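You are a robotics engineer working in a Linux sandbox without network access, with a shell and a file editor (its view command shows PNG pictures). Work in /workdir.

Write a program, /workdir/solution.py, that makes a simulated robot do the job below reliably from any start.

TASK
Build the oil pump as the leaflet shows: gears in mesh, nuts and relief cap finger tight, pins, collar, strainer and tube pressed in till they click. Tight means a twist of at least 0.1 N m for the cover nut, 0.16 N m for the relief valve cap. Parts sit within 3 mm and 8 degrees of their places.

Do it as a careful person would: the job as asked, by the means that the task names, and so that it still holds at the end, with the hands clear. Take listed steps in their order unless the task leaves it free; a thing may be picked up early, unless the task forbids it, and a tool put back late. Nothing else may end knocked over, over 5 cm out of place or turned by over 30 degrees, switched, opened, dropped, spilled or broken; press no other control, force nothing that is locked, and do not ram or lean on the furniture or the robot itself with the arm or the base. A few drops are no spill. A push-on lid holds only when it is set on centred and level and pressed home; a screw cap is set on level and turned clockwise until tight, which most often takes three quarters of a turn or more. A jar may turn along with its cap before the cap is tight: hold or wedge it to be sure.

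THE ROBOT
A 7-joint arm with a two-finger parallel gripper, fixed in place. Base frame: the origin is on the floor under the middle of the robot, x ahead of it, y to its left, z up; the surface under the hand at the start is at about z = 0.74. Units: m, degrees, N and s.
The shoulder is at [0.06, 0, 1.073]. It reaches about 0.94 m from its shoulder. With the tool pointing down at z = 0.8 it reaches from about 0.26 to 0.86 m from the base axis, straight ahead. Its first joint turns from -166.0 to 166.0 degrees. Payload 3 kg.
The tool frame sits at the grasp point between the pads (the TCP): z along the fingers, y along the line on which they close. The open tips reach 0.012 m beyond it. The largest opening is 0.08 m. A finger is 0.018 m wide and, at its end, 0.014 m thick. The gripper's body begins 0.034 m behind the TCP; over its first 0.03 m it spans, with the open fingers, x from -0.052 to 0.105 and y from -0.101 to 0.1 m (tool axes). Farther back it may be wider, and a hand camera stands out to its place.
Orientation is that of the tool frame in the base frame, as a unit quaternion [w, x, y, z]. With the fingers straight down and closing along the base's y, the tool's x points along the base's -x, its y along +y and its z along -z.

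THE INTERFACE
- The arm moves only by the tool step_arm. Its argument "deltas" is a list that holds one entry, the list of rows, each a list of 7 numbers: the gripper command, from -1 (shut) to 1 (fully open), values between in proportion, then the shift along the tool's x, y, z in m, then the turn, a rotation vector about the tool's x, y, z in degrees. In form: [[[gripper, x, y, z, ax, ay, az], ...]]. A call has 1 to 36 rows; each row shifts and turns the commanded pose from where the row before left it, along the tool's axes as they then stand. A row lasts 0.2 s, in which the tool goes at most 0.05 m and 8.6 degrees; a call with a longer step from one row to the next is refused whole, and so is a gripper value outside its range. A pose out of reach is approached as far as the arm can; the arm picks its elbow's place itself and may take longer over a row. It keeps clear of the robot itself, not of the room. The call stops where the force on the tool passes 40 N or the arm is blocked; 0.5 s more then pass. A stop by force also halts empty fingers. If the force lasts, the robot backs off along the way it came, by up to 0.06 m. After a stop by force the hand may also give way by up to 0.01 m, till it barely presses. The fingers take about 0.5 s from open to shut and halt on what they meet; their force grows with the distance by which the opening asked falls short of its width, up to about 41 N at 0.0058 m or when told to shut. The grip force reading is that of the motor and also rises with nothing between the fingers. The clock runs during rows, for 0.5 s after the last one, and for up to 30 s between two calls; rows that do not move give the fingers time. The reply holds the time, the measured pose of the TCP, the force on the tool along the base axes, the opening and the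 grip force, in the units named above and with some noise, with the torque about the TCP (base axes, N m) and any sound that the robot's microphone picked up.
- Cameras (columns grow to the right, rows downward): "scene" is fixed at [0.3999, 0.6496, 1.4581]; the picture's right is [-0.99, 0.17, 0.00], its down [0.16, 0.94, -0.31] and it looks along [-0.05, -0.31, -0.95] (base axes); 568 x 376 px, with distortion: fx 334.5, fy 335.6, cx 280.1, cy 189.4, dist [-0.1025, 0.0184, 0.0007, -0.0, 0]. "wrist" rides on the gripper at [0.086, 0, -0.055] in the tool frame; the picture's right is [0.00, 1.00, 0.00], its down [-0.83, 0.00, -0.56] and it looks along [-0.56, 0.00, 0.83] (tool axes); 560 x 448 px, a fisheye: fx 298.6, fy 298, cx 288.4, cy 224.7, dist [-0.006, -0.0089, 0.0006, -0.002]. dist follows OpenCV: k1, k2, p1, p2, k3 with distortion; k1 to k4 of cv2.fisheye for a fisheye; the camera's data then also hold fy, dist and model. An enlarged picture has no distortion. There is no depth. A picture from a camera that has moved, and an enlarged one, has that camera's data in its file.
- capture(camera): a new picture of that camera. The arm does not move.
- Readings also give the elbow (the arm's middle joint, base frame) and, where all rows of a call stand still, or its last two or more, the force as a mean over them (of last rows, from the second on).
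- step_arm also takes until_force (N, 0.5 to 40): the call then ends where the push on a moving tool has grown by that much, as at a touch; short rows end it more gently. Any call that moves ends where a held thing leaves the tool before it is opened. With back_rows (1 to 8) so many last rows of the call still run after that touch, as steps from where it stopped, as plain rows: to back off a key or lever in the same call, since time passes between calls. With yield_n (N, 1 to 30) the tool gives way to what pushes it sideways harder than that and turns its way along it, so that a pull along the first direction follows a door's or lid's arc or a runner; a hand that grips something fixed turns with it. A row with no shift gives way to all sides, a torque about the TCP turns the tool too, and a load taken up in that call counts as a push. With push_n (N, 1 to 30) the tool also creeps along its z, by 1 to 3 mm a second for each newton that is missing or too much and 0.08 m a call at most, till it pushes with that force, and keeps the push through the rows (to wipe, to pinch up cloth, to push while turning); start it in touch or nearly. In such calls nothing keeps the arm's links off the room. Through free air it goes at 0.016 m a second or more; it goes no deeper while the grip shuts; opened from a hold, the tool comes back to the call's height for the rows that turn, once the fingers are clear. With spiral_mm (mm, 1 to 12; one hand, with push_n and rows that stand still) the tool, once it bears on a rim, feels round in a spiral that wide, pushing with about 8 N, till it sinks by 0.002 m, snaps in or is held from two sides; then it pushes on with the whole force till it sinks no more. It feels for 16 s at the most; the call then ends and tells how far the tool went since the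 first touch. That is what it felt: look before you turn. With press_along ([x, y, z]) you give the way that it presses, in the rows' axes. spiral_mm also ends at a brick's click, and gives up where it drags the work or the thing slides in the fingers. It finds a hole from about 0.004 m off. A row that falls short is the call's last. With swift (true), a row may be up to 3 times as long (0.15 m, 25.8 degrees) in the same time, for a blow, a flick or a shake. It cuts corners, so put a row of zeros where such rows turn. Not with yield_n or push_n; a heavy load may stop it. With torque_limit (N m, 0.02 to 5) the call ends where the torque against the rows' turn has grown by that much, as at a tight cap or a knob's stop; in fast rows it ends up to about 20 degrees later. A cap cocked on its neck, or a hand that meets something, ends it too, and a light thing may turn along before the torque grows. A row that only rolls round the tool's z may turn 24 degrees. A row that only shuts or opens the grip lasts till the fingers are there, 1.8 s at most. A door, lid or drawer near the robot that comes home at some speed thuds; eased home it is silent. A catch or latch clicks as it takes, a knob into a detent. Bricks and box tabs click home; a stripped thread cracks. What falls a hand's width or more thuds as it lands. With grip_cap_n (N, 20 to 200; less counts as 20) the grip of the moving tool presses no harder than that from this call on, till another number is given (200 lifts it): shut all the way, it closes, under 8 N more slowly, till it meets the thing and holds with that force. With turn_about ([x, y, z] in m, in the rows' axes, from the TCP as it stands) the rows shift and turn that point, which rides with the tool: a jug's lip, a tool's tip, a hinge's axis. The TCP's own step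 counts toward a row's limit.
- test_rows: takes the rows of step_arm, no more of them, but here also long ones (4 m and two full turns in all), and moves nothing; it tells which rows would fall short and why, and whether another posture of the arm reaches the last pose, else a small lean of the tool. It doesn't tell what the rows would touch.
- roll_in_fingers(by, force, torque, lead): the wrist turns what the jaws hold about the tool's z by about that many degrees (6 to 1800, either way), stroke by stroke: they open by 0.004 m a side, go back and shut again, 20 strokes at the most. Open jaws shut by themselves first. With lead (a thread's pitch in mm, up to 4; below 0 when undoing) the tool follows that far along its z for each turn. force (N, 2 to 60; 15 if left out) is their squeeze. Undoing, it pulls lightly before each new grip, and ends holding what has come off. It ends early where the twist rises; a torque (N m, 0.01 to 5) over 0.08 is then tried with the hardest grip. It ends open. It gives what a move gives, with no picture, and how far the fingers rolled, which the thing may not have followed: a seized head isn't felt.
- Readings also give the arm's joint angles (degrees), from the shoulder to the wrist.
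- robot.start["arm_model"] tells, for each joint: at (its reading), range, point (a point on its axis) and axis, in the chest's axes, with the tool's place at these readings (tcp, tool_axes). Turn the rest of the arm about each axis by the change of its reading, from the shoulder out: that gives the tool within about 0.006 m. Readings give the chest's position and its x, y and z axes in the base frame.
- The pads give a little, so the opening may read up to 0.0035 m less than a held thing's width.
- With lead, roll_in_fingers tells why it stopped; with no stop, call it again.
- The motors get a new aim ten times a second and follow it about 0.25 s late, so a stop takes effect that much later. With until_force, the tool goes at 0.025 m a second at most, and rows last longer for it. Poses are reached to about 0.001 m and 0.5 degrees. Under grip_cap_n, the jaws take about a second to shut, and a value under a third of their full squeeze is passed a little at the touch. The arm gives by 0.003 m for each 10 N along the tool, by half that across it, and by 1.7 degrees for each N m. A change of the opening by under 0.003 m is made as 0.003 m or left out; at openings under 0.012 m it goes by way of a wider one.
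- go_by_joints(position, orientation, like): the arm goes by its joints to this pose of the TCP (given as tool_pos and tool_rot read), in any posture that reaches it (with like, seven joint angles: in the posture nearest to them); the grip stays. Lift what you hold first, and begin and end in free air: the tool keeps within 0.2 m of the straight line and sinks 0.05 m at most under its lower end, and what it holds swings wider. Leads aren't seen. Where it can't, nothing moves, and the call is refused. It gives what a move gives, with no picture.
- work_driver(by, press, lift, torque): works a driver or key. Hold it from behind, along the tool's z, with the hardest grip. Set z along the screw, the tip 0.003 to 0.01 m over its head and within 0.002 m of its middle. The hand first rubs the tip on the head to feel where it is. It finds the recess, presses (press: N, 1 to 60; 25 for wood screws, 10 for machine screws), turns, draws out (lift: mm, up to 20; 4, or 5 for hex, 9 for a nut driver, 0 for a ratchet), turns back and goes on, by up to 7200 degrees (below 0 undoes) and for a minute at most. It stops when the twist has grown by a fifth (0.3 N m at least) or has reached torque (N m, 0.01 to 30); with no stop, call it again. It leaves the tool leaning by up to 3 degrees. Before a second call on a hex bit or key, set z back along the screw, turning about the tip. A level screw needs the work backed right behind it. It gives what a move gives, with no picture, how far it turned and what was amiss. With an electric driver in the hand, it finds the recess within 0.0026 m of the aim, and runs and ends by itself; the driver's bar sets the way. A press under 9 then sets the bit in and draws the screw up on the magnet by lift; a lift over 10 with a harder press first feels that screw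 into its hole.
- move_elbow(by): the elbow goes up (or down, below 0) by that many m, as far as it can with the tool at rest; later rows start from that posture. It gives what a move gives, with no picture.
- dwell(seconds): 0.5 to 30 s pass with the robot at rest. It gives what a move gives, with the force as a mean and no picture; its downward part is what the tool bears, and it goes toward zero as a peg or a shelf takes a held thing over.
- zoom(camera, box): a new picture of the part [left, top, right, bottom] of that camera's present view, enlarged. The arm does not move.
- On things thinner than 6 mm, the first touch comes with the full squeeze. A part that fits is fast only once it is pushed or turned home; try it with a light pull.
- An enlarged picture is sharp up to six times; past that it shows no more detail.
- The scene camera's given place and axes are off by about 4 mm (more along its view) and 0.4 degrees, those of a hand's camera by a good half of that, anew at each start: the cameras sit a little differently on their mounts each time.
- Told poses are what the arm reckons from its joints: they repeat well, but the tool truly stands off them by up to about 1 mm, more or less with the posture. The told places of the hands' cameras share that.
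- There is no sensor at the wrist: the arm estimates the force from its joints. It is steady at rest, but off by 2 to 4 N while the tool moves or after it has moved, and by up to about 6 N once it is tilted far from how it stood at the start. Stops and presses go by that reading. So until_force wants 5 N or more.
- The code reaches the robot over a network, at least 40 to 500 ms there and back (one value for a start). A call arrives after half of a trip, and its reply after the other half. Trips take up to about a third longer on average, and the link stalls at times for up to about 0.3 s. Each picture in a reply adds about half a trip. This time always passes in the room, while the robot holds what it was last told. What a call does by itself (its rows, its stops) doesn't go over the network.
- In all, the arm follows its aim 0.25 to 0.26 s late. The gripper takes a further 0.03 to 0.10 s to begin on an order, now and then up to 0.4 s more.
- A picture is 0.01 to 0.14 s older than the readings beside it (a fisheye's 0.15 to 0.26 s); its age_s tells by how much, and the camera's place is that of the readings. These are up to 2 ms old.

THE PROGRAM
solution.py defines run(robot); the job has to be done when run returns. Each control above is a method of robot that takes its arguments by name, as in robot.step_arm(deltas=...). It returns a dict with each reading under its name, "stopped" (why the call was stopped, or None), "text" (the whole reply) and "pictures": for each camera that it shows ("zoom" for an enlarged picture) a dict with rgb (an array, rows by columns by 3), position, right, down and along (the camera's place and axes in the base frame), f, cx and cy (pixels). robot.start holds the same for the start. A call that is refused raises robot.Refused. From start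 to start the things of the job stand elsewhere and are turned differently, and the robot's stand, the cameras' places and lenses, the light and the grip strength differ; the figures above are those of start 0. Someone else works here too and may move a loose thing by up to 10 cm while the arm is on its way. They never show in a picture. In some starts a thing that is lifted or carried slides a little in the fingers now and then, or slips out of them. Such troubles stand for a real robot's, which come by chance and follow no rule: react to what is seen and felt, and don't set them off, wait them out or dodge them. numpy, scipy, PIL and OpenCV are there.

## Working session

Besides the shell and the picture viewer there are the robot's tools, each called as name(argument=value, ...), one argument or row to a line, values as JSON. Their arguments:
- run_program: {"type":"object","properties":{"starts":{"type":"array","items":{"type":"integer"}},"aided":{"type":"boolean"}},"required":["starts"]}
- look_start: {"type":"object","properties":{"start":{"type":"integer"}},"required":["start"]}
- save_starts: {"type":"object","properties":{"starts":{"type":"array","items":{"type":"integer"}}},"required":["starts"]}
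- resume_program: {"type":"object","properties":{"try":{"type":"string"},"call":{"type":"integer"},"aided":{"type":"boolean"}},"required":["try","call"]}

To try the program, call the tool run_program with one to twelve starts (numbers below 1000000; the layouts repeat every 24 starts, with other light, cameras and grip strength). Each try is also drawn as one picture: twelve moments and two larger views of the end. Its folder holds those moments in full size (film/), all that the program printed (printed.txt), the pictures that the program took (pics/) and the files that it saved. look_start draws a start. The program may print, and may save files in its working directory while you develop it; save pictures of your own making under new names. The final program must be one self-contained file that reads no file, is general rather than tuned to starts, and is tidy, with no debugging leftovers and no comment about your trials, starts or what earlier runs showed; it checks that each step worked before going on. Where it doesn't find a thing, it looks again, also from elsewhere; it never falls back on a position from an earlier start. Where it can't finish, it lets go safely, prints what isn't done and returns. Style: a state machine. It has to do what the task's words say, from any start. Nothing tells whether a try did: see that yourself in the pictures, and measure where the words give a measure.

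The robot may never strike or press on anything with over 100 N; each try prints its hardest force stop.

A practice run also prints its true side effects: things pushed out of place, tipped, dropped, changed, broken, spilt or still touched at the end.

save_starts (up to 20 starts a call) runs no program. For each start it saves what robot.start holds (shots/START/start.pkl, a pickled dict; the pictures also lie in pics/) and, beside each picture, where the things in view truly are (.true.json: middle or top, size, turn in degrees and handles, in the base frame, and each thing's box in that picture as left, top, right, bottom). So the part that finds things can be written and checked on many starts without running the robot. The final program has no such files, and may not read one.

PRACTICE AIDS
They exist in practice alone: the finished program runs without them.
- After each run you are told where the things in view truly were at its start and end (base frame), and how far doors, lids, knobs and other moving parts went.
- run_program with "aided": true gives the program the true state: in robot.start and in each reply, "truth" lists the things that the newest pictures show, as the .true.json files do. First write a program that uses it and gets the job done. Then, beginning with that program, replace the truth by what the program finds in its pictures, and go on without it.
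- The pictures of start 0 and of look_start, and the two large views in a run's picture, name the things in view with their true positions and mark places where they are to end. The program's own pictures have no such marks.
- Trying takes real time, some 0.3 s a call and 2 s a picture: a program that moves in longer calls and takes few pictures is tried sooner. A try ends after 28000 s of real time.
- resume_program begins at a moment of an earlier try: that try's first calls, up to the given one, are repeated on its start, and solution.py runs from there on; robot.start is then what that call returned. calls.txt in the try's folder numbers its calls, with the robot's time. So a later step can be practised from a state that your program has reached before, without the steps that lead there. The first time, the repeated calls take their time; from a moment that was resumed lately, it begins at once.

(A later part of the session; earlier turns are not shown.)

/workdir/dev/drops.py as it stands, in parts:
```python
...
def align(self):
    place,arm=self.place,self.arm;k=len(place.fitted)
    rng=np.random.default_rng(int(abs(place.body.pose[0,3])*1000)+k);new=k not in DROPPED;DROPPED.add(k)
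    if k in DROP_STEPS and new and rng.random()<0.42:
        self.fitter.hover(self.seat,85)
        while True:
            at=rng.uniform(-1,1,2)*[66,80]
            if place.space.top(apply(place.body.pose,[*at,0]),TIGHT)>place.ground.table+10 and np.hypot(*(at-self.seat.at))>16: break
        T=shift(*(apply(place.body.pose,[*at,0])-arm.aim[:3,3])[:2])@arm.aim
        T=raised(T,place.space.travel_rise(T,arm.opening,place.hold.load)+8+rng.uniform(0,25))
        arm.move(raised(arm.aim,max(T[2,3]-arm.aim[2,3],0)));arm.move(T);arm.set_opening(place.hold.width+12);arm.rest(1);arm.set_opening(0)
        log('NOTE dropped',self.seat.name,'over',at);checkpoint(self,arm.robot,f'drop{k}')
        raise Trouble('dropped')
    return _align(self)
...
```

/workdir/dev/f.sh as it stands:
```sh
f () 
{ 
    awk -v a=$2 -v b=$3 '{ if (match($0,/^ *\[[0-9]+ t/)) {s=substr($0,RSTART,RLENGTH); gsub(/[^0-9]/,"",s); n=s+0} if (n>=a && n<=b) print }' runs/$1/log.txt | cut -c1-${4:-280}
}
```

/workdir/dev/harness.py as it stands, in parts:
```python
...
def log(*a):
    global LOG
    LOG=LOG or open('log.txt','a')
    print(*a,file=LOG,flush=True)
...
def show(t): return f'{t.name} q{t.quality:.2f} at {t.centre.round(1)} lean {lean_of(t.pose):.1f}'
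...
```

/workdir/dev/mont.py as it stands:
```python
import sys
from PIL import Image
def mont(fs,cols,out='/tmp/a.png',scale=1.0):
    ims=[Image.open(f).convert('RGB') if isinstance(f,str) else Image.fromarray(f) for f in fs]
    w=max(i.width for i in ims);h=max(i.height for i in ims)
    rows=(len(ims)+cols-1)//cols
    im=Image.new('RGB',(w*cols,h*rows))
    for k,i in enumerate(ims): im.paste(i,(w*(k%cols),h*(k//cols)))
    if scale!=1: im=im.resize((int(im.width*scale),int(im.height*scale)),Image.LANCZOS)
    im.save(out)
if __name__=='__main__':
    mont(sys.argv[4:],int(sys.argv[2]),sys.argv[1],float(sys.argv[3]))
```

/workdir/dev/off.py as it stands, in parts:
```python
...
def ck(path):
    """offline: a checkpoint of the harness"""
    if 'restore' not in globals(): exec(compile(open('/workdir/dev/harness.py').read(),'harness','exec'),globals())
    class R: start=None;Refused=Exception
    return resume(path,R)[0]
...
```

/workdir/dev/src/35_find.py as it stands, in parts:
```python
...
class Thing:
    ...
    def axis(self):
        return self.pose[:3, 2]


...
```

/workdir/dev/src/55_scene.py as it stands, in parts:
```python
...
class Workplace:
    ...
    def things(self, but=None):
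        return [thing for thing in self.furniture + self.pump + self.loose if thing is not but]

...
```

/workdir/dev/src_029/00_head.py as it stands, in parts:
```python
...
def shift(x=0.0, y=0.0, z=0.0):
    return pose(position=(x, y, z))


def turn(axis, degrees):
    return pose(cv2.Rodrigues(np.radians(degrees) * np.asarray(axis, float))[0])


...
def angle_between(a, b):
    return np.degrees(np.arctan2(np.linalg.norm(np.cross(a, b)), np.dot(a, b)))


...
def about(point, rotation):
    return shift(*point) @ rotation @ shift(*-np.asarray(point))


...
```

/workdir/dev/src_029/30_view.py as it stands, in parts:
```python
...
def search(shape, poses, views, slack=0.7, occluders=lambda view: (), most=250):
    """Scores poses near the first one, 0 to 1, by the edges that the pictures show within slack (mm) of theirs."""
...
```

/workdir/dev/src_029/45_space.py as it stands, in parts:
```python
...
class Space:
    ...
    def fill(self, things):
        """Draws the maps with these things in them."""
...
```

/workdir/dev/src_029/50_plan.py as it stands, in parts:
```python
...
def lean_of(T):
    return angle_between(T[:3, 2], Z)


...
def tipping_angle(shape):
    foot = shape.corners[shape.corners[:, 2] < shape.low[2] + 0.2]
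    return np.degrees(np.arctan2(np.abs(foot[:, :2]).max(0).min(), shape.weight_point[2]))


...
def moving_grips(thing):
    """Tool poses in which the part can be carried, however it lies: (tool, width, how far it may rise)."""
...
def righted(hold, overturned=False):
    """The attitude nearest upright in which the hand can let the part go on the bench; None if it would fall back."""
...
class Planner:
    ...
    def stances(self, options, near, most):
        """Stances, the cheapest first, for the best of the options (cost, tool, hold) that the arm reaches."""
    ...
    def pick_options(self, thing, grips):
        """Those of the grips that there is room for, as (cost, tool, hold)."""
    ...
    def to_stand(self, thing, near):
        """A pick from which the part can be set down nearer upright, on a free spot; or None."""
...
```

run_program(
  starts=[120,121,123,124,126,128,129,130],
  aided=true,
)

```text
start 120: the program ran to its end; ended at 3282 s after 1969 calls; force stops 0; side effects: none; picture: runs/030_start120/film.png
truly, at the start (base frame, m): oil pump body middle [0.386, 0.471, 0.774], turned -45.0 degrees; idler gear middle [0.028, 0.671, 0.757], turned -136.0 degrees; drive gear middle [0.273, 0.76, 0.785], turned 156.0 degrees; pump cover middle [0.482, 0.196, 0.753], turned 143.0 degrees; relief plunger middle [0.165, 0.705, 0.759], turned 20.0 degrees; relief spring middle [0.305, 0.382, 0.755], turned 8.0 degrees; drive sprocket middle [0.619, 0.301, 0.756], turned 72.0 degrees; idler spindle middle [0.315, 0.574, 0.751], turned -9.0 degrees; dowel pin middle [0.115, 0.796, 0.746], turned -63.0 degrees; dowel pin middle [0.131, 0.466, 0.746], turned 73.0 degrees; cover nut middle [0.439, 0.308, 0.746], turned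 9.0 degrees; cover nut middle [0.773, 0.283, 0.746], turned -158.0 degrees; cover nut middle [0.706, 0.163, 0.746], turned 23.0 degrees; cover nut middle [0.324, 0.276, 0.746], turned -93.0 degrees; relief valve cap middle [0.398, 0.651, 0.752], turned 114.0 degrees; retaining collar middle [0.583, 0.214, 0.746], turned -13.0 degrees
truly, at the end (base frame, m): oil pump body middle [0.386, 0.471, 0.774], turned -45.0 degrees; drive gear middle [0.371, 0.485, 0.793], turned 138.0 degrees; pump cover middle [0.386, 0.471, 0.797], turned -45.0 degrees; drive sprocket middle [0.371, 0.485, 0.819], turned -132.0 degrees; dowel pin middle [0.347, 0.509, 0.785], turned 106.0 degrees; dowel pin middle [0.424, 0.431, 0.786], turned 86.0 degrees; cover nut middle [0.754, 0.165, 0.748], turned -126.0 degrees; cover nut middle [0.327, 0.486, 0.807], turned 177.0 degrees; cover nut middle [0.37, 0.528, 0.807], turned 60.0 degrees; cover nut middle [0.443, 0.455, 0.807], turned -89.0 degrees; relief valve cap middle [0.416, 0.536, 0.805], turned 135.0 degrees; retaining collar middle [0.371, 0.485, 0.834], turned 18.0 degrees; pickup strainer middle [0.339, 0.424, 0.81], turned 118.0 degrees; outlet tube middle [0.451, 0.501, 0.798], turned -100.0 degrees; pump kit board middle [0.194, 0.647, 0.75], turned -45.0 degrees; pump kit board middle [0.615, 0.318, 0.752], turned -45.0 degrees
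ALIGN: dropped
ALIGN: dropped
ALIGN: dropped
ALIGN: dropped
ALIGN: dropped
ALIGN: dropped
ALIGN: dropped
ALIGN: dropped
ALIGN: dropped
ALIGN: dropped
GRASP: the tube slipped out of the fingers
ALIGN: dropped
GRASP: the strainer slipped out of the fingers
ALIGN: dropped
The pump is built.

start 121: the program ran to its end; ended at 3479 s after 2665 calls; force stops 0; side effects: op relief is still touched; picture: runs/030_start121/film.png
truly, at the start (base frame, m): oil pump body middle [0.412, 0.535, 0.774], turned 131.0 degrees; idler gear middle [0.092, 0.525, 0.752], turned -40.0 degrees; drive gear middle [0.289, 0.815, 0.785], turned -156.0 degrees; pump cover middle [0.532, 0.187, 0.753], turned -48.0 degrees; relief plunger middle [0.243, 0.368, 0.751], turned 15.0 degrees; relief spring middle [0.038, 0.739, 0.755], turned 97.0 degrees; drive sprocket middle [0.578, 0.286, 0.756], turned -166.0 degrees; idler spindle middle [0.204, 0.592, 0.755], turned 102.0 degrees; dowel pin middle [0.211, 0.688, 0.754], turned -177.0 degrees; dowel pin middle [0.115, 0.815, 0.746], turned 14.0 degrees; cover nut middle [0.518, 0.594, 0.746], turned -48.0 degrees; cover nut middle [0.307, 0.425, 0.746], turned 68.0 degrees; cover nut middle [0.425, 0.216, 0.746], turned 156.0 degrees; cover nut middle [0.57, 0.442, 0.754], turned 163.0 degrees; relief valve cap middle [0.03, 0.644, 0.757], turned -28.0 degrees; retaining collar middle [0.53, 0.423, 0.754], turned -161.0 degrees
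truly, at the end (base frame, m): oil pump body middle [0.412, 0.535, 0.774], turned 131.0 degrees; drive gear middle [0.426, 0.521, 0.793], turned 134.0 degrees; pump cover middle [0.412, 0.536, 0.797], turned 131.0 degrees; relief spring middle [0.376, 0.472, 0.791], turned -42.0 degrees; drive sprocket middle [0.579, 0.287, 0.756], turned -165.0 degrees; cover nut middle [0.469, 0.515, 0.807], turned -126.0 degrees; cover nut middle [0.356, 0.555, 0.807], turned -169.0 degrees; cover nut middle [0.424, 0.476, 0.807], turned 146.0 degrees; cover nut middle [0.468, 0.197, 0.748], turned -152.0 degrees; relief valve cap middle [0.695, 0.21, 1.002], turned 99.0 degrees; retaining collar middle [0.474, 0.381, 0.751], turned -133.0 degrees; pickup strainer middle [0.654, 0.198, 0.76], turned 57.0 degrees; outlet tube middle [0.347, 0.281, 0.751], turned 11.0 degrees; pump kit board middle [0.612, 0.331, 0.752], turned -42.0 degrees
ALIGN: dropped
ALIGN: dropped
ALIGN: dropped
ALIGN: the arm was stopped on its way
ALIGN: dropped
ALIGN: dropped
ALIGN: dropped
ALIGN: dropped
ALIGN: dropped
ALIGN: dropped
The pump is built.

start 123: the program ran to its end; ended at 687 s after 493 calls; force stops 0; side effects: op driver on the floor; picture: runs/030_start123/film.png
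truly, at the start (base frame, m): oil pump body middle [0.389, 0.438, 0.774], turned 44.0 degrees; idler gear middle [0.049, 0.716, 0.752], turned 111.0 degrees; drive gear middle [0.418, 0.69, 0.785], turned 101.0 degrees; pump cover middle [0.455, 0.228, 0.753], turned 3.0 degrees; relief plunger middle [0.16, 0.466, 0.751], turned 52.0 degrees; relief spring middle [0.328, 0.716, 0.755], turned -170.0 degrees; drive sprocket middle [0.801, 0.422, 0.748], turned 118.0 degrees; idler spindle middle [0.309, 0.537, 0.747], turned -63.0 degrees; dowel pin middle [0.268, 0.488, 0.746], turned 164.0 degrees; dowel pin middle [0.036, 0.607, 0.746], turned -154.0 degrees; cover nut middle [0.592, 0.287, 0.754], turned 33.0 degrees; cover nut middle [0.618, 0.376, 0.754], turned 31.0 degrees; cover nut middle [0.71, 0.532, 0.746], turned 124.0 degrees; cover nut middle [0.679, 0.323, 0.754], turned 148.0 degrees; relief valve cap middle [0.094, 0.531, 0.752], turned 95.0 degrees; retaining collar middle [0.548, 0.107, 0.746], turned -172.0 degrees
truly, at the end (base frame, m): oil pump body middle [0.389, 0.438, 0.774], turned 44.0 degrees; idler gear middle [0.404, 0.451, 0.771], turned 32.0 degrees; drive gear middle [0.371, -0.752, 0.019], turned -90.0 degrees; pump cover middle [0.455, 0.228, 0.753], turned 3.0 degrees; relief plunger middle [0.16, 0.466, 0.751], turned 52.0 degrees; relief spring middle [0.328, 0.716, 0.755], turned -170.0 degrees; drive sprocket middle [0.801, 0.422, 0.748], turned 118.0 degrees; idler spindle middle [0.404, 0.451, 0.771], turned -97.0 degrees; dowel pin middle [0.43, 0.475, 0.785], turned 166.0 degrees; cover nut middle [0.592, 0.287, 0.754], turned 33.0 degrees; cover nut middle [0.618, 0.376, 0.754], turned 31.0 degrees; cover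 nut middle [0.71, 0.532, 0.746], turned 124.0 degrees; cover nut middle [0.679, 0.323, 0.754], turned 148.0 degrees; relief valve cap middle [0.094, 0.531, 0.752], turned 95.0 degrees; retaining collar middle [0.548, 0.107, 0.746], turned -172.0 degrees; pickup strainer middle [0.652, 0.116, 0.76], turned -25.0 degrees
ALIGN: the arm was stopped on its way
ALIGN: the arm was stopped on its way
ALIGN: dropped
Not done: drive gear, cover, nut, nut, nut, nut, plunger, spring, cap, sprocket, collar, tube, strainer

start 124: the program ran to its end; ended at 2701 s after 1749 calls; force stops 0; side effects: none; picture: runs/030_start124/film.png
truly, at the start (base frame, m): oil pump body middle [0.352, 0.465, 0.774], turned -147.0 degrees; idler gear middle [0.192, 0.411, 0.752], turned 157.0 degrees; drive gear middle [0.036, 0.659, 0.793], turned 24.0 degrees; pump cover middle [0.327, 0.238, 0.753], turned 137.0 degrees; relief plunger middle [0.124, 0.512, 0.759], turned 39.0 degrees; relief spring middle [0.317, 0.736, 0.755], turned -62.0 degrees; drive sprocket middle [0.543, 0.036, 0.748], turned 144.0 degrees; idler spindle middle [0.329, 0.632, 0.747], turned 151.0 degrees; dowel pin middle [0.384, 0.711, 0.746], turned -166.0 degrees; dowel pin middle [0.092, 0.397, 0.746], turned -35.0 degrees; cover nut middle [0.252, 0.354, 0.746], turned -174.0 degrees; cover nut middle [0.506, 0.181, 0.746], turned 110.0 degrees; cover nut middle [0.647, 0.388, 0.746], turned -32.0 degrees; cover nut middle [0.651, 0.115, 0.746], turned -55.0 degrees; relief valve cap middle [0.206, 0.336, 0.752], turned -46.0 degrees; retaining collar middle [0.535, 0.15, 0.746], turned -171.0 degrees
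truly, at the end (base frame, m): oil pump body middle [0.352, 0.465, 0.774], turned -147.0 degrees; idler gear middle [0.251, 0.366, 0.761], turned 153.0 degrees; drive gear middle [0.368, 0.477, 0.793], turned -57.0 degrees; pump cover middle [0.351, 0.467, 0.797], turned -147.0 degrees; drive sprocket middle [0.368, 0.477, 0.819], turned -146.0 degrees; dowel pin middle [0.397, 0.496, 0.785], turned 37.0 degrees; dowel pin middle [0.305, 0.436, 0.785], turned 7.0 degrees; cover nut middle [0.378, 0.52, 0.807], turned 138.0 degrees; cover nut middle [0.324, 0.413, 0.807], turned -72.0 degrees; cover nut middle [0.411, 0.47, 0.807], turned -27.0 degrees; relief valve cap middle [0.409, 0.423, 0.805], turned -132.0 degrees; retaining collar middle [0.368, 0.477, 0.834], turned -167.0 degrees; pickup strainer middle [0.315, 0.522, 0.81], turned 38.0 degrees; outlet tube middle [0.367, 0.396, 0.798], turned -85.0 degrees; pump kit board middle [0.103, 0.592, 0.75], turned -47.0 degrees; leaflet middle [0.651, 0.619, 0.873], turned -52.0 degrees
ALIGN: dropped
ALIGN: dropped
ALIGN: dropped
ALIGN: dropped
ALIGN: dropped
ALIGN: dropped
ALIGN: dropped
ALIGN: dropped
ALIGN: dropped
ALIGN: dropped
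The pump is built.

start 126: the program ran to its end; ended at 790 s after 573 calls; force stops 1, the hardest at 40 N; side effects: none; picture: runs/030_start126/film.png
truly, at the start (base frame, m): oil pump body middle [0.364, 0.436, 0.774], turned -46.0 degrees; idler gear middle [0.272, 0.818, 0.752], turned 85.0 degrees; drive gear middle [0.086, 0.611, 0.793], turned -63.0 degrees; pump cover middle [0.456, 0.154, 0.753], turned 133.0 degrees; relief plunger middle [0.225, 0.363, 0.751], turned 45.0 degrees; relief spring middle [0.53, 0.52, 0.755], turned 110.0 degrees; drive sprocket middle [0.342, 0.268, 0.748], turned 41.0 degrees; idler spindle middle [0.183, 0.835, 0.747], turned 15.0 degrees; dowel pin middle [0.152, 0.49, 0.754], turned 137.0 degrees; dowel pin middle [0.256, 0.277, 0.746], turned -116.0 degrees; cover nut middle [0.281, 0.518, 0.746], turned 112.0 degrees; cover nut middle [0.508, 0.221, 0.746], turned 178.0 degrees; cover nut middle [0.595, 0.232, 0.754], turned -14.0 degrees; cover nut middle [0.728, 0.213, 0.746], turned -91.0 degrees; relief valve cap middle [0.068, 0.477, 0.752], turned 166.0 degrees; retaining collar middle [0.551, 0.424, 0.754], turned -131.0 degrees
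truly, at the end (base frame, m): oil pump body middle [0.364, 0.436, 0.774], turned -46.0 degrees; idler gear middle [0.377, 0.421, 0.771], turned 86.0 degrees; drive gear middle [0.35, 0.45, 0.793], turned -87.0 degrees; pump cover middle [0.397, 0.536, 0.784], turned 170.0 degrees; relief plunger middle [0.225, 0.363, 0.751], turned 45.0 degrees; relief spring middle [0.53, 0.52, 0.755], turned 110.0 degrees; drive sprocket middle [0.342, 0.268, 0.748], turned 41.0 degrees; idler spindle middle [0.377, 0.422, 0.771], turned -7.0 degrees; dowel pin middle [0.325, 0.475, 0.785], turned 163.0 degrees; dowel pin middle [0.402, 0.397, 0.785], turned 119.0 degrees; cover nut middle [0.281, 0.518, 0.746], turned 112.0 degrees; cover nut middle [0.457, 0.26, 0.746], turned 179.0 degrees; cover nut middle [0.595, 0.232, 0.754], turned -14.0 degrees; cover nut middle [0.728, 0.213, 0.746], turned -91.0 degrees; relief valve cap middle [0.068, 0.477, 0.752], turned 166.0 degrees; retaining collar middle [0.551, 0.424, 0.754], turned -131.0 degrees
ALIGN: dropped
ALIGN: dropped
ALIGN: dropped
ALIGN: dropped
Not done: cover, nut, nut, nut, nut, plunger, spring, cap, sprocket, collar, tube, strainer

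start 128: the program ran to its end; ended at 890 s after 584 calls; force stops 0; side effects: op driver on the floor; picture: runs/030_start128/film.png
truly, at the start (base frame, m): oil pump body middle [0.4, 0.508, 0.774], turned 122.0 degrees; idler gear middle [0.391, 0.775, 0.752], turned 38.0 degrees; drive gear middle [0.147, 0.804, 0.785], turned -75.0 degrees; pump cover middle [0.408, 0.238, 0.753], turned 146.0 degrees; relief plunger middle [0.142, 0.658, 0.759], turned 64.0 degrees; relief spring middle [0.175, 0.624, 0.763], turned -5.0 degrees; drive sprocket middle [0.543, 0.075, 0.748], turned -157.0 degrees; idler spindle middle [0.214, 0.451, 0.747], turned 112.0 degrees; dowel pin middle [0.379, 0.707, 0.746], turned 117.0 degrees; dowel pin middle [0.006, 0.597, 0.746], turned -117.0 degrees; cover nut middle [0.603, 0.423, 0.746], turned 176.0 degrees; cover nut middle [0.259, 0.273, 0.746], turned -11.0 degrees; cover nut middle [0.299, 0.332, 0.746], turned 35.0 degrees; cover nut middle [0.715, 0.321, 0.746], turned 115.0 degrees; relief valve cap middle [-0.008, 0.546, 0.752], turned -89.0 degrees; retaining collar middle [0.662, 0.071, 0.746], turned 120.0 degrees
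truly, at the end (base frame, m): oil pump body middle [0.4, 0.508, 0.774], turned 122.0 degrees; idler gear middle [0.39, 0.525, 0.771], turned 103.0 degrees; pump cover middle [0.408, 0.238, 0.753], turned 146.0 degrees; relief plunger middle [0.142, 0.658, 0.759], turned 64.0 degrees; relief spring middle [0.175, 0.624, 0.763], turned -5.0 degrees; drive sprocket middle [0.543, 0.075, 0.748], turned -157.0 degrees; idler spindle middle [0.39, 0.525, 0.771], turned -47.0 degrees; dowel pin middle [0.372, 0.555, 0.785], turned 107.0 degrees; dowel pin middle [0.429, 0.461, 0.785], turned 71.0 degrees; cover nut middle [0.603, 0.423, 0.746], turned 176.0 degrees; cover nut middle [0.259, 0.273, 0.746], turned -11.0 degrees; cover nut middle [0.299, 0.332, 0.746], turned 35.0 degrees; cover nut middle [0.715, 0.321, 0.746], turned 115.0 degrees; relief valve cap middle [-0.008, 0.546, 0.752], turned -89.0 degrees; retaining collar middle [0.662, 0.071, 0.746], turned 120.0 degrees; pickup strainer middle [0.304, 0.45, 0.759], turned 3.0 degrees
ALIGN: dropped
ALIGN: dropped
ALIGN: dropped
Not done: drive gear, cover, nut, nut, nut, nut, plunger, spring, cap, sprocket, collar, tube, strainer

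start 129: the program ran to its end; ended at 3292 s after 2135 calls; force stops 0; side effects: none; picture: runs/030_start129/film.png
truly, at the start (base frame, m): oil pump body middle [0.457, 0.4, 0.774], turned -45.0 degrees; idler gear middle [0.36, 0.777, 0.752], turned 36.0 degrees; drive gear middle [0.25, 0.477, 0.793], turned -133.0 degrees; pump cover middle [0.571, 0.13, 0.753], turned 163.0 degrees; relief plunger middle [0.495, 0.615, 0.751], turned -156.0 degrees; relief spring middle [0.419, 0.671, 0.755], turned 22.0 degrees; drive sprocket middle [0.746, 0.34, 0.748], turned -94.0 degrees; idler spindle middle [0.547, 0.524, 0.747], turned -23.0 degrees; dowel pin middle [0.271, 0.354, 0.746], turned 127.0 degrees; dowel pin middle [0.136, 0.445, 0.746], turned -146.0 degrees; cover nut middle [0.693, 0.422, 0.746], turned -153.0 degrees; cover nut middle [0.515, 0.294, 0.746], turned 148.0 degrees; cover nut middle [0.424, 0.209, 0.746], turned -71.0 degrees; cover nut middle [0.612, 0.326, 0.754], turned 154.0 degrees; relief valve cap middle [0.328, 0.555, 0.76], turned 5.0 degrees; retaining collar middle [0.482, 0.258, 0.746], turned 91.0 degrees
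truly, at the end (base frame, m): oil pump body middle [0.457, 0.4, 0.774], turned -45.0 degrees; drive gear middle [0.442, 0.414, 0.793], turned -152.0 degrees; pump cover middle [0.456, 0.4, 0.797], turned -45.0 degrees; drive sprocket middle [0.442, 0.414, 0.819], turned -62.0 degrees; dowel pin middle [0.495, 0.361, 0.785], turned -180.0 degrees; dowel pin middle [0.417, 0.439, 0.785], turned 1.0 degrees; cover nut middle [0.16, 0.678, 0.746], turned -171.0 degrees; cover nut middle [0.398, 0.415, 0.807], turned -165.0 degrees; cover nut middle [0.514, 0.384, 0.807], turned -30.0 degrees; cover nut middle [0.068, 0.618, 0.748], turned -153.0 degrees; relief valve cap middle [0.486, 0.466, 0.805], turned 15.0 degrees; retaining collar middle [0.442, 0.414, 0.834], turned 110.0 degrees; pickup strainer middle [0.409, 0.353, 0.81], turned -88.0 degrees; outlet tube middle [0.522, 0.43, 0.798], turned 135.0 degrees; pump kit board middle [0.265, 0.576, 0.75], turned -45.0 degrees; pump kit board middle [0.686, 0.248, 0.752], turned -45.0 degrees
ALIGN: dropped
ALIGN: dropped
ALIGN: dropped
ALIGN: dropped
ALIGN: dropped
ALIGN: dropped
ALIGN: dropped
ALIGN: dropped
ALIGN: dropped
ALIGN: the pump body was not where it had been
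The pump is built.

start 130: the program ran to its end; ended at 5874 s after 4692 calls; force stops 0; side effects: none; picture: runs/030_start130/film.png
truly, at the start (base frame, m): oil pump body middle [0.401, 0.415, 0.774], turned -146.0 degrees; idler gear middle [0.444, 0.662, 0.752], turned -86.0 degrees; drive gear middle [0.397, 0.744, 0.785], turned -110.0 degrees; pump cover middle [0.513, 0.195, 0.753], turned -48.0 degrees; relief plunger middle [0.129, 0.709, 0.751], turned -54.0 degrees; relief spring middle [0.28, 0.324, 0.755], turned -50.0 degrees; drive sprocket middle [0.732, 0.272, 0.756], turned -133.0 degrees; idler spindle middle [0.215, 0.394, 0.747], turned -160.0 degrees; dowel pin middle [0.497, 0.535, 0.746], turned 171.0 degrees; dowel pin middle [0.33, 0.28, 0.746], turned 160.0 degrees; cover nut middle [0.585, 0.086, 0.746], turned -105.0 degrees; cover nut middle [0.759, 0.167, 0.746], turned 149.0 degrees; cover nut middle [0.707, 0.047, 0.746], turned 32.0 degrees; cover nut middle [0.727, 0.139, 0.746], turned -43.0 degrees; relief valve cap middle [0.181, 0.802, 0.752], turned 79.0 degrees; retaining collar middle [0.7, 0.348, 0.751], turned 74.0 degrees
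truly, at the end (base frame, m): oil pump body middle [0.401, 0.415, 0.774], turned -146.0 degrees; drive gear middle [0.418, 0.427, 0.793], turned -75.0 degrees; pump cover middle [0.401, 0.416, 0.797], turned -146.0 degrees; drive sprocket middle [0.418, 0.427, 0.819], turned -75.0 degrees; dowel pin middle [0.355, 0.385, 0.785], turned -130.0 degrees; dowel pin middle [0.446, 0.447, 0.785], turned 35.0 degrees; cover nut middle [0.374, 0.362, 0.807], turned 108.0 degrees; cover nut middle [0.427, 0.47, 0.807], turned 19.0 degrees; relief valve cap middle [0.459, 0.374, 0.805], turned -11.0 degrees; retaining collar middle [0.418, 0.427, 0.834], turned 44.0 degrees; pickup strainer middle [0.364, 0.471, 0.81], turned -144.0 degrees; outlet tube middle [0.418, 0.346, 0.798], turned 127.0 degrees; pump kit board middle [0.23, 0.612, 0.75], turned -45.0 degrees; leaflet middle [0.685, 0.646, 0.873], turned -43.0 degrees; pump kit board middle [0.635, 0.291, 0.752], turned -43.0 degrees
ALIGN: dropped
ALIGN: dropped
ALIGN: dropped
ALIGN: dropped
ALIGN: dropped
ALIGN: dropped
ALIGN: dropped
ALIGN: dropped
ALIGN: dropped
ALIGN: dropped
ALIGN: dropped
The pump is built.
```

```bash
cd /workdir; for d in runs/030_*; do echo "== $d"; grep -E "NOTE (dropped|LOST)|CRASH|check -> CHOOSE" $d/log.txt | sed -E 's/NOTE dropped/ D/; s/ check -> CHOOSE.*//; s/from.*//; s/ [0-9]+\.\] $/]/' | tr '\n' ' ' | sed -E 's/ t[0-9]+\] step/]/g' | fold -w 220; echo; done
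```

```text
== runs/030_start120
 D pin over cover [479. 236.] [248] 1  D pin over label [133. 584.] [346] 2  D spindle over cap [398. 660.] [527] 3  D idler gear over spring [311. 384.] [600] 4  D drive gear over nut [706. 164.] [738] 5 [763] 6  D nut 
over label [121. 579.] [893] 7  D nut over nut [780. 287.] [943] 8 [968] 9 NOTE LOST nut {'picks': 29, 'searches': 8} [1483] 11 [1533] 12  D cap over label [129. 565.] [1582] 13  D sprocket over bodyside [387. 392.] [163
4] 14  D collar over edge [524. 398.] [1695] 15  D tube over bodyside [388. 381.] [1821] 16  D strainer over bodyside [308. 462.] [1967] 17 
== runs/030_start121
[150] 1  D pin over label [114. 582.] [246] 2  D spindle over spring [ 48. 740.] [353] 3  D idler gear over label [124. 577.] [424] 4 [470] 5 [497] 6  D nut over label [122. 578.] [548] 7  D nut over collar [522. 426.] [
602] 8  D nut over label [134. 576.] [654] 9 NOTE LOST nut {'picks': 37}  D plunger over label [124. 576.] [1363] 11  D spring over label [117. 579.] [1435] 12  D cap over bodyside [401. 457.] NOTE LOST cap {'picks': 4, 
'setbacks': 1, 'searches': 2} NOTE LOST sprocket {'picks': 19, 'searches': 18} NOTE LOST collar {'picks': 19, 'searches': 18} NOTE LOST tube {'picks': 19, 'searches': 18} NOTE LOST strainer {'picks': 19, 'searches': 18} 
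== runs/030_start123
[133] 1 [205] 2 [310] 3 [336] 4  D drive gear over cover [455. 194.] 
== runs/030_start124
 D pin over nut [654. 118.] [161] 1 [238] 2  D spindle over bodyside [272. 492.] [321] 3  D idler gear over nut [251. 361.] NOTE LOST idler gear {'picks': 1, 'setbacks': 1, 'searches': 1}  D drive gear over plunger [124.
 519.] [558] 5 [583] 6 [696] 7 [722] 8 [747] 9 NOTE LOST nut {'searches': 4, 'picks': 3} [1286] 11  D spring over collar [532. 150.] [1359] 12  D cap over label [534. 229.] [1409] 13  D sprocket over label [539. 234.] [1
461] 14  D collar over socket [616. 310.] [1521] 15  D tube over bodyside [330. 381.] [1641] 16  D strainer over label [524. 224.] [1746] 17 
== runs/030_start126
 D pin over label [532. 238.] [142] 1  D pin over socket [161. 621.] [245] 2  D spindle over cover [458. 199.] [354] 3 [401] 4 [427] 5  D cover over bodyside [372. 521.] 
== runs/030_start128
[137] 1  D pin over label [529. 238.] [234] 2 [313] 3  D idler gear over strainer [230. 375.] [407] 4  D drive gear over strainer [223. 402.] 
== runs/030_start129
 D pin over socket [698. 273.] [183] 1  D pin over drive gear [270. 461.] [339] 2  D spindle over label [202. 508.] [468] 3 [515] 4  D drive gear over bodyside [457. 322.] [592] 5 [618] 6  D nut over label [190. 495.] [6
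68] 7  D nut over edge [178. 662.] [738] 8 NOTE LOST nut {'picks': 32, 'searches': 5} NOTE LOST nut {'picks': 29, 'searches': 8} [1763] 11 [1789] 12  D cap over label [183. 508.] [1838] 13 [1866] 14  D collar over edge [
175. 658.] [1955] 15  D tube over label [195. 509.] [2074] 16 [2133] 17 
== runs/030_start130
 D pin over label [582. 247.] [168] 1  D pin over nut [733. 142.] [306] 2  D spindle over edge [545. 383.] [419] 3 [466] 4  D drive gear over edge [541. 370.] [540] 5  D cover over socket [669. 310.] [613] 6  D nut over 
nut [712. 130.] [922] 7 [947] 8 NOTE LOST nut {'searches': 36, 'picks': 1} NOTE LOST nut {'searches': 37}  D plunger over strainer [635. 241.] [4248] 11  D spring over socket [223. 606.] [4320] 12  D cap over edge [539. 
377.] [4414] 13  D sprocket over edge [540. 371.] [4467] 14 [4525] 15  D tube over strainer [567. 143.] [4630] 16 [4689] 17 
```

```bash
cd /workdir; . dev/f.sh; f 030_start120 968 1130 210 | grep -v "^      \|until_force\|-> GRASP\|-> SET_DOWN" | sed -E "s/\{'foot_top.*//; s/centre in tool.*world/w/; s/joints.*//" | head -70
```

```text
[968 t1635] step 9 check -> CHOOSE cpu 0.3 
[968 t1635] step 9 choose -> APPROACH cpu 0.6 nut q0.82 at [802.9 315.1 748.6] lean 104.2 SHIFT 
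 sight nut q0.82 at [802.9 315.1 748.6] lean 104.2 -> nut q0.90 at [803.  315.5 748.6] lean 103.7 truth [802. 317. 748.] yaw -120.0 tilt 105 
 inspect nut support 0.5114884616720341 moved [-0.9   0.   -1.07] turned [-0.04  0.22  0.71] w [803.84 316.2  779.03] lean 103.7 truth [804. 318. 778.] yaw -116.0 tilt 103 {'
 inspect nut support 0.5138355517830078 moved [-0.82  0.01  0.48] turned [0.02 0.52 0.19] w [753.62 191.03 774.1 ] lean 103.2 truth [753. 192. 773.] yaw -115.0 tilt 103 {'
[989 t1671] step 9 set_down -> CHOOSE cpu 2.2 
[989 t1671] step 9 choose -> APPROACH cpu 0.4 nut q1.00 at [753.7 191.1 748.7] lean 103.2 SHIFT 
 sight nut q1.00 at [753.7 191.1 748.7] lean 103.2 -> nut q0.65 at [753.  191.3 749.1] lean 99.7 truth [752. 193. 748.] yaw -144.0 tilt 105 
 sight nut q1.00 at [753.  191.3 749.1] lean 99.7 -> nut q0.90 at [752.4 191.9 748.6] lean 104.5 truth [752. 193. 748.] yaw -144.0 tilt 105 
 inspect nut support 0.5024701327098987 moved [-1.35  0.11 -1.39] turned [-0.02 -3.76  0.02] w [754.02 192.32 779.33] lean 107.9 truth [754. 193. 779.] yaw -115.0 tilt 103
 inspect nut support 0.5637201718163973 moved [-0.25  0.09 -0.9 ] turned [0.05 3.52 0.12] w [751.83 191.94 776.3 ] lean 104.7 truth [752. 193. 775.] yaw -115.0 tilt 103 {'
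[1011 t1708] step 9 set_down -> CHOOSE cpu 3.8 
[1011 t1708] step 9 choose -> APPROACH cpu 0.5 nut q1.00 at [751.9 192.1 748.6] lean 104.7 SHIFT 
 sight nut q1.00 at [751.9 192.1 748.6] lean 104.7 -> None truth [752. 193. 748.] yaw -107.0 tilt 99 
[1014 t1712] step 9 approach -> SEARCH cpu 0.2 
[1021 t1722] step 9 search -> CHOOSE cpu 0.9 
[1021 t1722] step 9 choose -> APPROACH cpu 0.5 nut q0.82 at [752.5 191.8 749. ] lean 100.8 SHIFT 
 sight nut q0.82 at [752.5 191.8 749. ] lean 100.8 -> nut q0.84 at [752.1 191.6 750. ] lean 98.0 truth [752. 193. 748.] yaw -107.0 tilt 99 
 sight nut q0.82 at [752.1 191.6 750. ] lean 98.0 -> nut q0.92 at [752.2 192.  749. ] lean 100.7 truth [752. 193. 748.] yaw -107.0 tilt 99 
 inspect nut support 0.6849434714600904 moved [0.9  0.61 0.26] turned [ 0.18  1.53 -0.25] w [752.45 191.47 778.83] lean 101.9 truth [752. 192. 778.] yaw -106.0 tilt 98 {'foot
 inspect nut support 0.918680662148501 moved [-0.27  0.45 -0.38] turned [-0.65 -3.94 -2.17] w [751.88 192.4  775.52] lean 98.1 truth [752. 193. 774.] yaw -107.0 tilt 98 {'foo
[1042 t1761] step 9 set_down -> CHOOSE cpu 4.9 
[1042 t1761] step 9 choose -> APPROACH cpu 0.2 nut q1.00 at [752.5 192.5 749.3] lean 98.3 SHIFT 
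 sight nut q1.00 at [752.5 192.5 749.3] lean 98.3 -> nut q0.92 at [752.1 192.3 749. ] lean 100.9 truth [752. 193. 748.] yaw -106.0 tilt 99 
 sight nut q1.00 at [752.1 192.3 749. ] lean 100.9 -> nut q0.84 at [752.  191.9 750. ] lean 98.0 truth [752. 193. 748.] yaw -106.0 tilt 99 
 inspect nut support 0.960530553123839 moved [ 0.57 -0.23  0.85] turned [ 0.56 -0.28 -0.16] w [752.29 191.83 779.82] lean 98.5 truth [752. 193. 778.] yaw -106.0 tilt 99 {'foo
 inspect nut support 0.9618399073864728 moved [ 0.   -0.02  0.01] turned [0.09 0.03 0.08] w [751.29 192.83 775.22] lean 98.6 truth [751. 194. 774.] yaw -106.0 tilt 99 {'foot_
[1064 t1799] step 9 set_down -> CHOOSE cpu 3.3 
[1064 t1799] step 9 choose -> APPROACH cpu 0.2 nut q1.00 at [751.6 192.8 749.3] lean 98.7 SHIFT 
 sight nut q1.00 at [751.6 192.8 749.3] lean 98.7 -> nut q0.92 at [751.5 193.2 749.1] lean 101.0 truth [751. 194. 748.] yaw -106.0 tilt 99 
 sight nut q1.00 at [751.5 193.2 749.1] lean 101.0 -> nut q0.84 at [751. 193. 750.] lean 98.0 truth [751. 194. 748.] yaw -106.0 tilt 99 
 inspect nut support 0.9607005658251664 moved [ 0.27 -0.2   0.36] turned [ 0.52 -0.21 -0.36] w [751.53 193.13 780.11] lean 98.4 truth [751. 194. 779.] yaw -106.0 tilt 99 {'fo
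 inspect nut support 0.9619406253188013 moved [ 0.   -0.02  0.  ] turned [ 0.06 -0.01  0.12] w [750.75 193.85 774.83] lean 98.4 truth [751. 195. 773.] yaw -106.0 tilt 99 {'fo
[1085 t1834] step 9 set_down -> CHOOSE cpu 3.0 
[1085 t1834] step 9 choose -> APPROACH cpu 0.2 nut q1.00 at [751.3 193.3 749.3] lean 98.6 SHIFT 
 sight nut q1.00 at [751.3 193.3 749.3] lean 98.6 -> nut q0.92 at [751.1 193.2 749. ] lean 100.7 truth [751. 194. 748.] yaw -106.0 tilt 99 
[1092 t1844] step 9 grasp -> SEARCH cpu 0.0 
[1099 t1854] step 9 search -> CHOOSE cpu 1.0 
[1099 t1854] step 9 choose -> APPROACH cpu 0.5 nut q0.86 at [751.3 193.2 749. ] lean 101.3 SHIFT 
 sight nut q0.86 at [751.3 193.2 749. ] lean 101.3 -> nut q0.92 at [751.2 193.4 749.1] lean 101.0 truth [751. 194. 748.] yaw -107.0 tilt 99 
 inspect nut support 0.6514579789787327 moved [-0.72  0.6   0.29] turned [-0.1  -5.47 -0.03] w [750.03 193.64 779.23] lean 95.8 truth [751. 194. 778.] yaw -106.0 tilt 98 {
 inspect nut support 0.9415503668991987 moved [ 0.66  0.47 -0.08] turned [-0.67  3.09 -0.24] w [751.77 192.91 774.81] lean 98.4 truth [752. 194. 774.] yaw -107.0 tilt 98 {'fo
[1117 t1889] step 9 set_down -> CHOOSE cpu 6.9 
[1117 t1889] step 9 choose -> APPROACH cpu 0.2 nut q1.00 at [751.  193.5 749.3] lean 98.5 SHIFT 
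 sight nut q1.00 at [751.  193.5 749.3] lean 98.5 -> nut q0.92 at [751.  193.7 749. ] lean 100.8 truth [751. 195. 748.] yaw -106.0 tilt 99 
 sight nut q1.00 at [751.  193.7 749. ] lean 100.8 -> nut q0.93 at [751.  193.4 749.1] lean 101.0 truth [751. 195. 748.] yaw -106.0 tilt 99 
 inspect nut support 0.7823300675464989 moved [-0.12  0.77  0.17] turned [-0.18 -4.71 -1.19] w [750.12 193.21 778.86] lean 96.4 truth [751. 194. 778.] yaw -107.0 tilt 98 {
```

```bash
cd /tmp; ls /workdir/runs/030_start120/ck_*; cat /workdir/dev/t_plan.py | head -40; cat > t11.py <<'E'
exec(open('/workdir/dev/off.py').read())
job=ck('/workdir/runs/030_start120/ck_0968_s9.pkl');p=job.place;pl=p.planner
n=[t for t in p.loose if t.name=='nut'][0];print(show(n),p.arm.joints,'tipping',tipping_angle(n.shape))
for at in ([752,192],[600,150],[500,250]):
  for yaw in (0,40,90,180):
    t=Thing('nut',shift(*(np.r_[at,0]-n.centre*[1,1,0]))@about(n.centre,turn(Z,yaw))@n.pose)
    p.space.fill(p.things(but=n))
    opts=pl.pick_options(t,moving_grips(t));ok=[(c,T,h) for c,T,h in opts if righted(h) is not None]
    st=pl.stances(ok,p.arm.joints,16)
    print(at,yaw,'axis',t.axis.round(2),'opts',len(opts),'rightable',len(ok),[(round(angle_between(T[:3,2],-Z)),round(lean_of(righted(h)))) for c,T,h in ok],'stances',len(st),'stand',bool(pl.to_stand(t,p.arm.joints)))
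E
python3 t11.py
```

```text
/workdir/runs/030_start120/ck_0065_s0.pkl
/workdir/runs/030_start120/ck_0103_drop0.pkl
/workdir/runs/030_start120/ck_0248_s1.pkl
/workdir/runs/030_start120/ck_0287_drop1.pkl
/workdir/runs/030_start120/ck_0346_s2.pkl
/workdir/runs/030_start120/ck_0411_drop2.pkl
/workdir/runs/030_start120/ck_0527_s3.pkl
/workdir/runs/030_start120/ck_0564_drop3.pkl
/workdir/runs/030_start120/ck_0600_s4.pkl
/workdir/runs/030_start120/ck_0616_drop4.pkl
/workdir/runs/030_start120/ck_0738_s5.pkl
/workdir/runs/030_start120/ck_0763_s6.pkl
/workdir/runs/030_start120/ck_0781_drop6.pkl
/workdir/runs/030_start120/ck_0893_s7.pkl
/workdir/runs/030_start120/ck_0910_drop7.pkl
/workdir/runs/030_start120/ck_0943_s8.pkl
/workdir/runs/030_start120/ck_0968_s9.pkl
/workdir/runs/030_start120/ck_1457_s10.pkl
/workdir/runs/030_start120/ck_1483_s11.pkl
/workdir/runs/030_start120/ck_1533_s12.pkl
/workdir/runs/030_start120/ck_1549_drop12.pkl
/workdir/runs/030_start120/ck_1582_s13.pkl
/workdir/runs/030_start120/ck_1598_drop13.pkl
/workdir/runs/030_start120/ck_1634_s14.pkl
/workdir/runs/030_start120/ck_1650_drop14.pkl
/workdir/runs/030_start120/ck_1695_s15.pkl
/workdir/runs/030_start120/ck_1777_drop15.pkl
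/workdir/runs/030_start120/ck_1821_s16.pkl
/workdir/runs/030_start120/ck_1902_drop16.pkl
/workdir/runs/030_start120/ck_1967_s17.pkl
exec(open('/workdir/dev/off.py').read())
def load(n):
    f=f'/workdir/data/world{n}.pkl'
    g,known=pickle.load(open(f,'rb'))
    return g,known,[Thing(*p) for p in pickle.load(open(f'/workdir/data/parts{n}.pkl','rb'))]
def flat(g,t,spot):
    return g.settle(Thing(t.name,shift(*(spot-t.centre))@upright(t))).pose
for n in map(int,sys.argv[1:]):
    g,known,loose=load(n);K=Kinematics(start_of(n));S=Space(g,K);P=Planner(S);body=[k for k in known if k.name=='body'][0];fitted=[];q=K.zero;t0=time.time();out=[]
    for seat in SEATS:
        name=seat.name
        yaws=[0] if name=='cover' else range(0,360,90) if name=='sprocket' else range(0,360,15)
        goals=[(0,body.pose@shift(*seat.at,seat.home)@turn(Z,y)) for y in yaws];how=''
        t=[t for t in loose if t.name==name][0];loose.remove(t);S.fill(known+fitted+loose)
        for k in range(4):
            p=P.to_fit(t,seat,goals,q)
            if p: how+=f'F{p.cost:.1f}';break
            p=P.to_stand(t,q)
            if p:
                att=righted(p.hold);st=P.set_downs(p.hold,att,P.free_spots(t.centre),p.joints)[0]
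                how+=f'U{p.cost:.1f}/{st.cost:.1f}({lean_of(att):.0f}) ';t=Thing(name,pose(position=(st.tool@p.hold.pose)[:3,3]));continue
            p=P.to_shift(t,q)
            if not p: how+='!!NOPICK';break
            st=P.lay_down(p.hold,flat(g,t,P.free_spots(t.centre)[0]),t.centre,p.joints)
            if not st: how+='!!NOLAY';break
            how+=f'S{p.cost:.1f} ';t=g.settle(Thing(name,st.tool@p.hold.pose))
        else: how+='!!LOOP'
        if not how.startswith('F'): out.append(f'{name} {how}')
        fitted.append(Thing(name,goals[0][1]))
    print(n,f'{time.time()-t0:.0f}s',' | '.join(out),flush=True)
nut q0.82 at [802.9 315.1 748.6] lean 104.2 [ 59.3  27.5   0.3 113.4  -0.7  39.3  90.5] tipping 58.995830913839995
[752, 192] 0 axis [-0.45 -0.86 -0.25] opts 0 rightable 0 [] stances 0 stand False
[752, 192] 40 axis [ 0.21 -0.95 -0.25] opts 0 rightable 0 [] stances 0 stand False
[752, 192] 90 axis [ 0.86 -0.45 -0.25] opts 0 rightable 0 [] stances 0 stand False
[752, 192] 180 axis [ 0.45  0.86 -0.25] opts 0 rightable 0 [] stances 0 stand False
[600, 150] 0 axis [-0.45 -0.86 -0.25] opts 0 rightable 0 [] stances 0 stand False
[600, 150] 40 axis [ 0.21 -0.95 -0.25] opts 0 rightable 0 [] stances 0 stand False
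[600, 150] 90 axis [ 0.86 -0.45 -0.25] opts 0 rightable 0 [] stances 0 stand False
[600, 150] 180 axis [ 0.45  0.86 -0.25] opts 0 rightable 0 [] stances 0 stand False
[500, 250] 0 axis [-0.45 -0.86 -0.25] opts 0 rightable 0 [] stances 0 stand False
[500, 250] 40 axis [ 0.21 -0.95 -0.25] opts 0 rightable 0 [] stances 0 stand False
[500, 250] 90 axis [ 0.86 -0.45 -0.25] opts 0 rightable 0 [] stances 0 stand False
[500, 250] 180 axis [ 0.45  0.86 -0.25] opts 0 rightable 0 [] stances 0 stand False
```

```bash
cd /workdir; . dev/f.sh; for a in "121 654 760" "129 738 830" "130 947 1000" "124 747 900"; do set -- $a; echo "== $1"; f 030_start$1 $2 $3 210 | grep -v "^      \|until_force\|-> GRASP\|-> SET_DOWN\|inspect" | sed -E "s/\{'foot_top.*//; s/centre in tool.*world/w/; s/joints.*//; s/cpu [0-9.]+//" | head -14; done
```

```text
== 121
[654 t816] step 9 check -> CHOOSE  
[654 t816] step 9 choose -> APPROACH  nut q0.80 at [484.5 460.9 749.8] lean 104.4 SHIFT 
 sight nut q0.80 at [484.5 460.9 749.8] lean 104.4 -> nut q0.91 at [484.2 460.6 749.8] lean 103.8 truth [485. 460. 748.] yaw -155.0 tilt 105 
[675 t842] step 9 set_down -> CHOOSE  
[675 t842] step 9 choose -> APPROACH  nut q1.00 at [484.1 259.7 749.8] lean 104.3 SHIFT 
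 sight nut q1.00 at [484.1 259.7 749.8] lean 104.3 -> nut q0.92 at [483.8 260.1 749.8] lean 104.2 truth [484. 260. 748.] yaw -154.0 tilt 105 
[694 t866] step 9 set_down -> CHOOSE  
[694 t866] step 9 choose -> APPROACH  nut q1.00 at [484.1 260.  749.8] lean 104.3 SHIFT 
 sight nut q1.00 at [484.1 260.  749.8] lean 104.3 -> nut q0.91 at [484.1 260.1 749.8] lean 103.7 truth [484. 259. 748.] yaw -153.0 tilt 105 
[712 t890] step 9 set_down -> CHOOSE  
[712 t890] step 9 choose -> APPROACH  nut q1.00 at [484.1 260.3 749.8] lean 104.3 SHIFT 
 sight nut q1.00 at [484.1 260.3 749.8] lean 104.3 -> nut q0.91 at [484.5 260.2 749.8] lean 103.7 truth [485. 260. 748.] yaw -153.0 tilt 105 
[732 t913] step 9 set_down -> CHOOSE  
[732 t913] step 9 choose -> APPROACH  nut q1.00 at [459.6 209.9 749.8] lean 104.6 SHIFT 
== 129
[738 t1138] step 8 check -> CHOOSE  
[738 t1138] step 8 choose -> APPROACH  nut q0.81 at [182.7 484.6 748.7] lean 104.0 SHIFT 
 sight nut q0.81 at [182.7 484.6 748.7] lean 104.0 -> nut q0.88 at [182.6 484.3 748.7] lean 104.1 truth [183. 485. 748.] yaw 121.0 tilt 105 
[758 t1176] step 8 set_down -> CHOOSE  
[758 t1176] step 8 choose -> APPROACH  nut q1.00 at [ 57.6 584.5 749.4] lean 97.4 SHIFT 
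 sight nut q1.00 at [ 57.6 584.5 749.4] lean 97.4 -> nut q0.69 at [ 59.3 584.4 748.9] lean 101.4 truth [ 60. 586. 748.] yaw 143.0 tilt 105 
[777 t1207] step 8 set_down -> CHOOSE  
[777 t1207] step 8 choose -> APPROACH  nut q1.00 at [ 59.3 584.7 749.1] lean 104.3 SHIFT 
 sight nut q1.00 at [ 59.3 584.7 749.1] lean 104.3 -> nut q0.59 at [ 58.8 584.8 750.4] lean 108.0 truth [ 60. 587. 748.] yaw 156.0 tilt 105 
[795 t1234] step 8 set_down -> CHOOSE  
[795 t1234] step 8 choose -> APPROACH  nut q1.00 at [ 59.5 585.  749.7] lean 107.5 SHIFT 
 sight nut q1.00 at [ 59.5 585.  749.7] lean 107.5 -> None truth [ 60. 590. 748.] yaw 174.0 tilt 105 
[798 t1238] step 8 approach -> SEARCH  
[805 t1247] step 8 search -> CHOOSE  
== 130
[947 t1169] step 8 check -> CHOOSE  
[947 t1169] step 8 choose -> SEARCH  
NOTE on body nut q0.23 at [380.1 436.6 804.2] lean 95.5  views [963, 966, 969, 972] truth [([715.0, 130.0, 758.0], 0)]
== 124
[747 t1197] step 9 check -> CHOOSE  
[747 t1197] step 9 choose -> SEARCH  
NOTE on body nut q0.22 at [405.8 425.3 803. ] lean 9.1  views [751, 754, 757, 760] truth [([252.0, 354.0, 746.0], 0)]
[859 t1350] step 9 search -> CHOOSE  
[859 t1350] step 9 choose -> APPROACH  nut q0.22 at [405.8 425.3 803. ] lean 9.1 STAND 
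 sight nut q0.22 at [405.8 425.3 803. ] lean 9.1 -> None truth [411. 470. 807.] yaw -27.0 tilt 0 
[862 t1368] step 9 approach -> SEARCH  
NOTE on body nut q0.23 at [406.7 425.3 805.4] lean 171.0  views [878, 881, 884, 887] truth [([252.0, 354.0, 746.0], 0)]
```

```bash
cd /workdir; for d in runs/02[5-9]_* runs/030_*; do [ -f $d/log.txt ] && python3 - $d <<'E'
import sys,re
d=sys.argv[1];L=open(d+'/log.txt').read().splitlines();part='?';out=[];n=0
for l in L:
    m=re.search(r'choose -> APPROACH cpu \S+ (.*?) q\d.* (FIT|STAND|SHIFT)',l)
    if m: part=m[1]+'/'+m[2][:2]
    if 'grasp -> ' in l and 'SEARCH' not in l: n+=1
    if 'left the tool' in l:
        m=re.search(r'\] (\w+) .*? p \[(.*?)\]',l);out.append(f"{part}:{m[1][:2]}{float(m[2].split()[2])-740:.0f}")
print(d[5:],n,' '.join(out))
E
done | awk 'NF>2{print} {s+=$2;k+=NF-2;c++} END{print c,"runs",s,"picks",k,"slips"}'
```

```text
025_start2 27 drive gear/SH:st62
025_start7 25 nut/FI:go109
026_start29 32 plunger/FI:go122 plunger/SH:st119 sprocket/FI:go61 strainer/ST:st87 strainer/ST:st104 strainer/FI:go126
026_start32 32 spindle/ST:st50 spindle/FI:go120 sprocket/FI:go135 strainer/SH:go88
027_start50 12 spindle/FI:go94
028_start77 30 pin/ST:go67 cover/FI:st57 strainer/FI:go157
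028_start83 30 spindle/FI:st81 drive gear/FI:go145 drive gear/FI:go136 strainer/ST:st68
029_start101 28 nut/FI:st54 collar/FI:st46
029_start107 29 spindle/ST:st55 spindle/FI:go145 spindle/SH:go89 spindle/ST:st47 cover/FI:st60 nut/FI:st102
029_start78 3 pin/ST:go152
030_start120 62 tube/FI:st85 strainer/ST:st68
030_start121 67 idler gear/FI:go118
030_start123 12 pin/FI:go121 spindle/FI:go139
42 runs 1172 picks 38 slips
```

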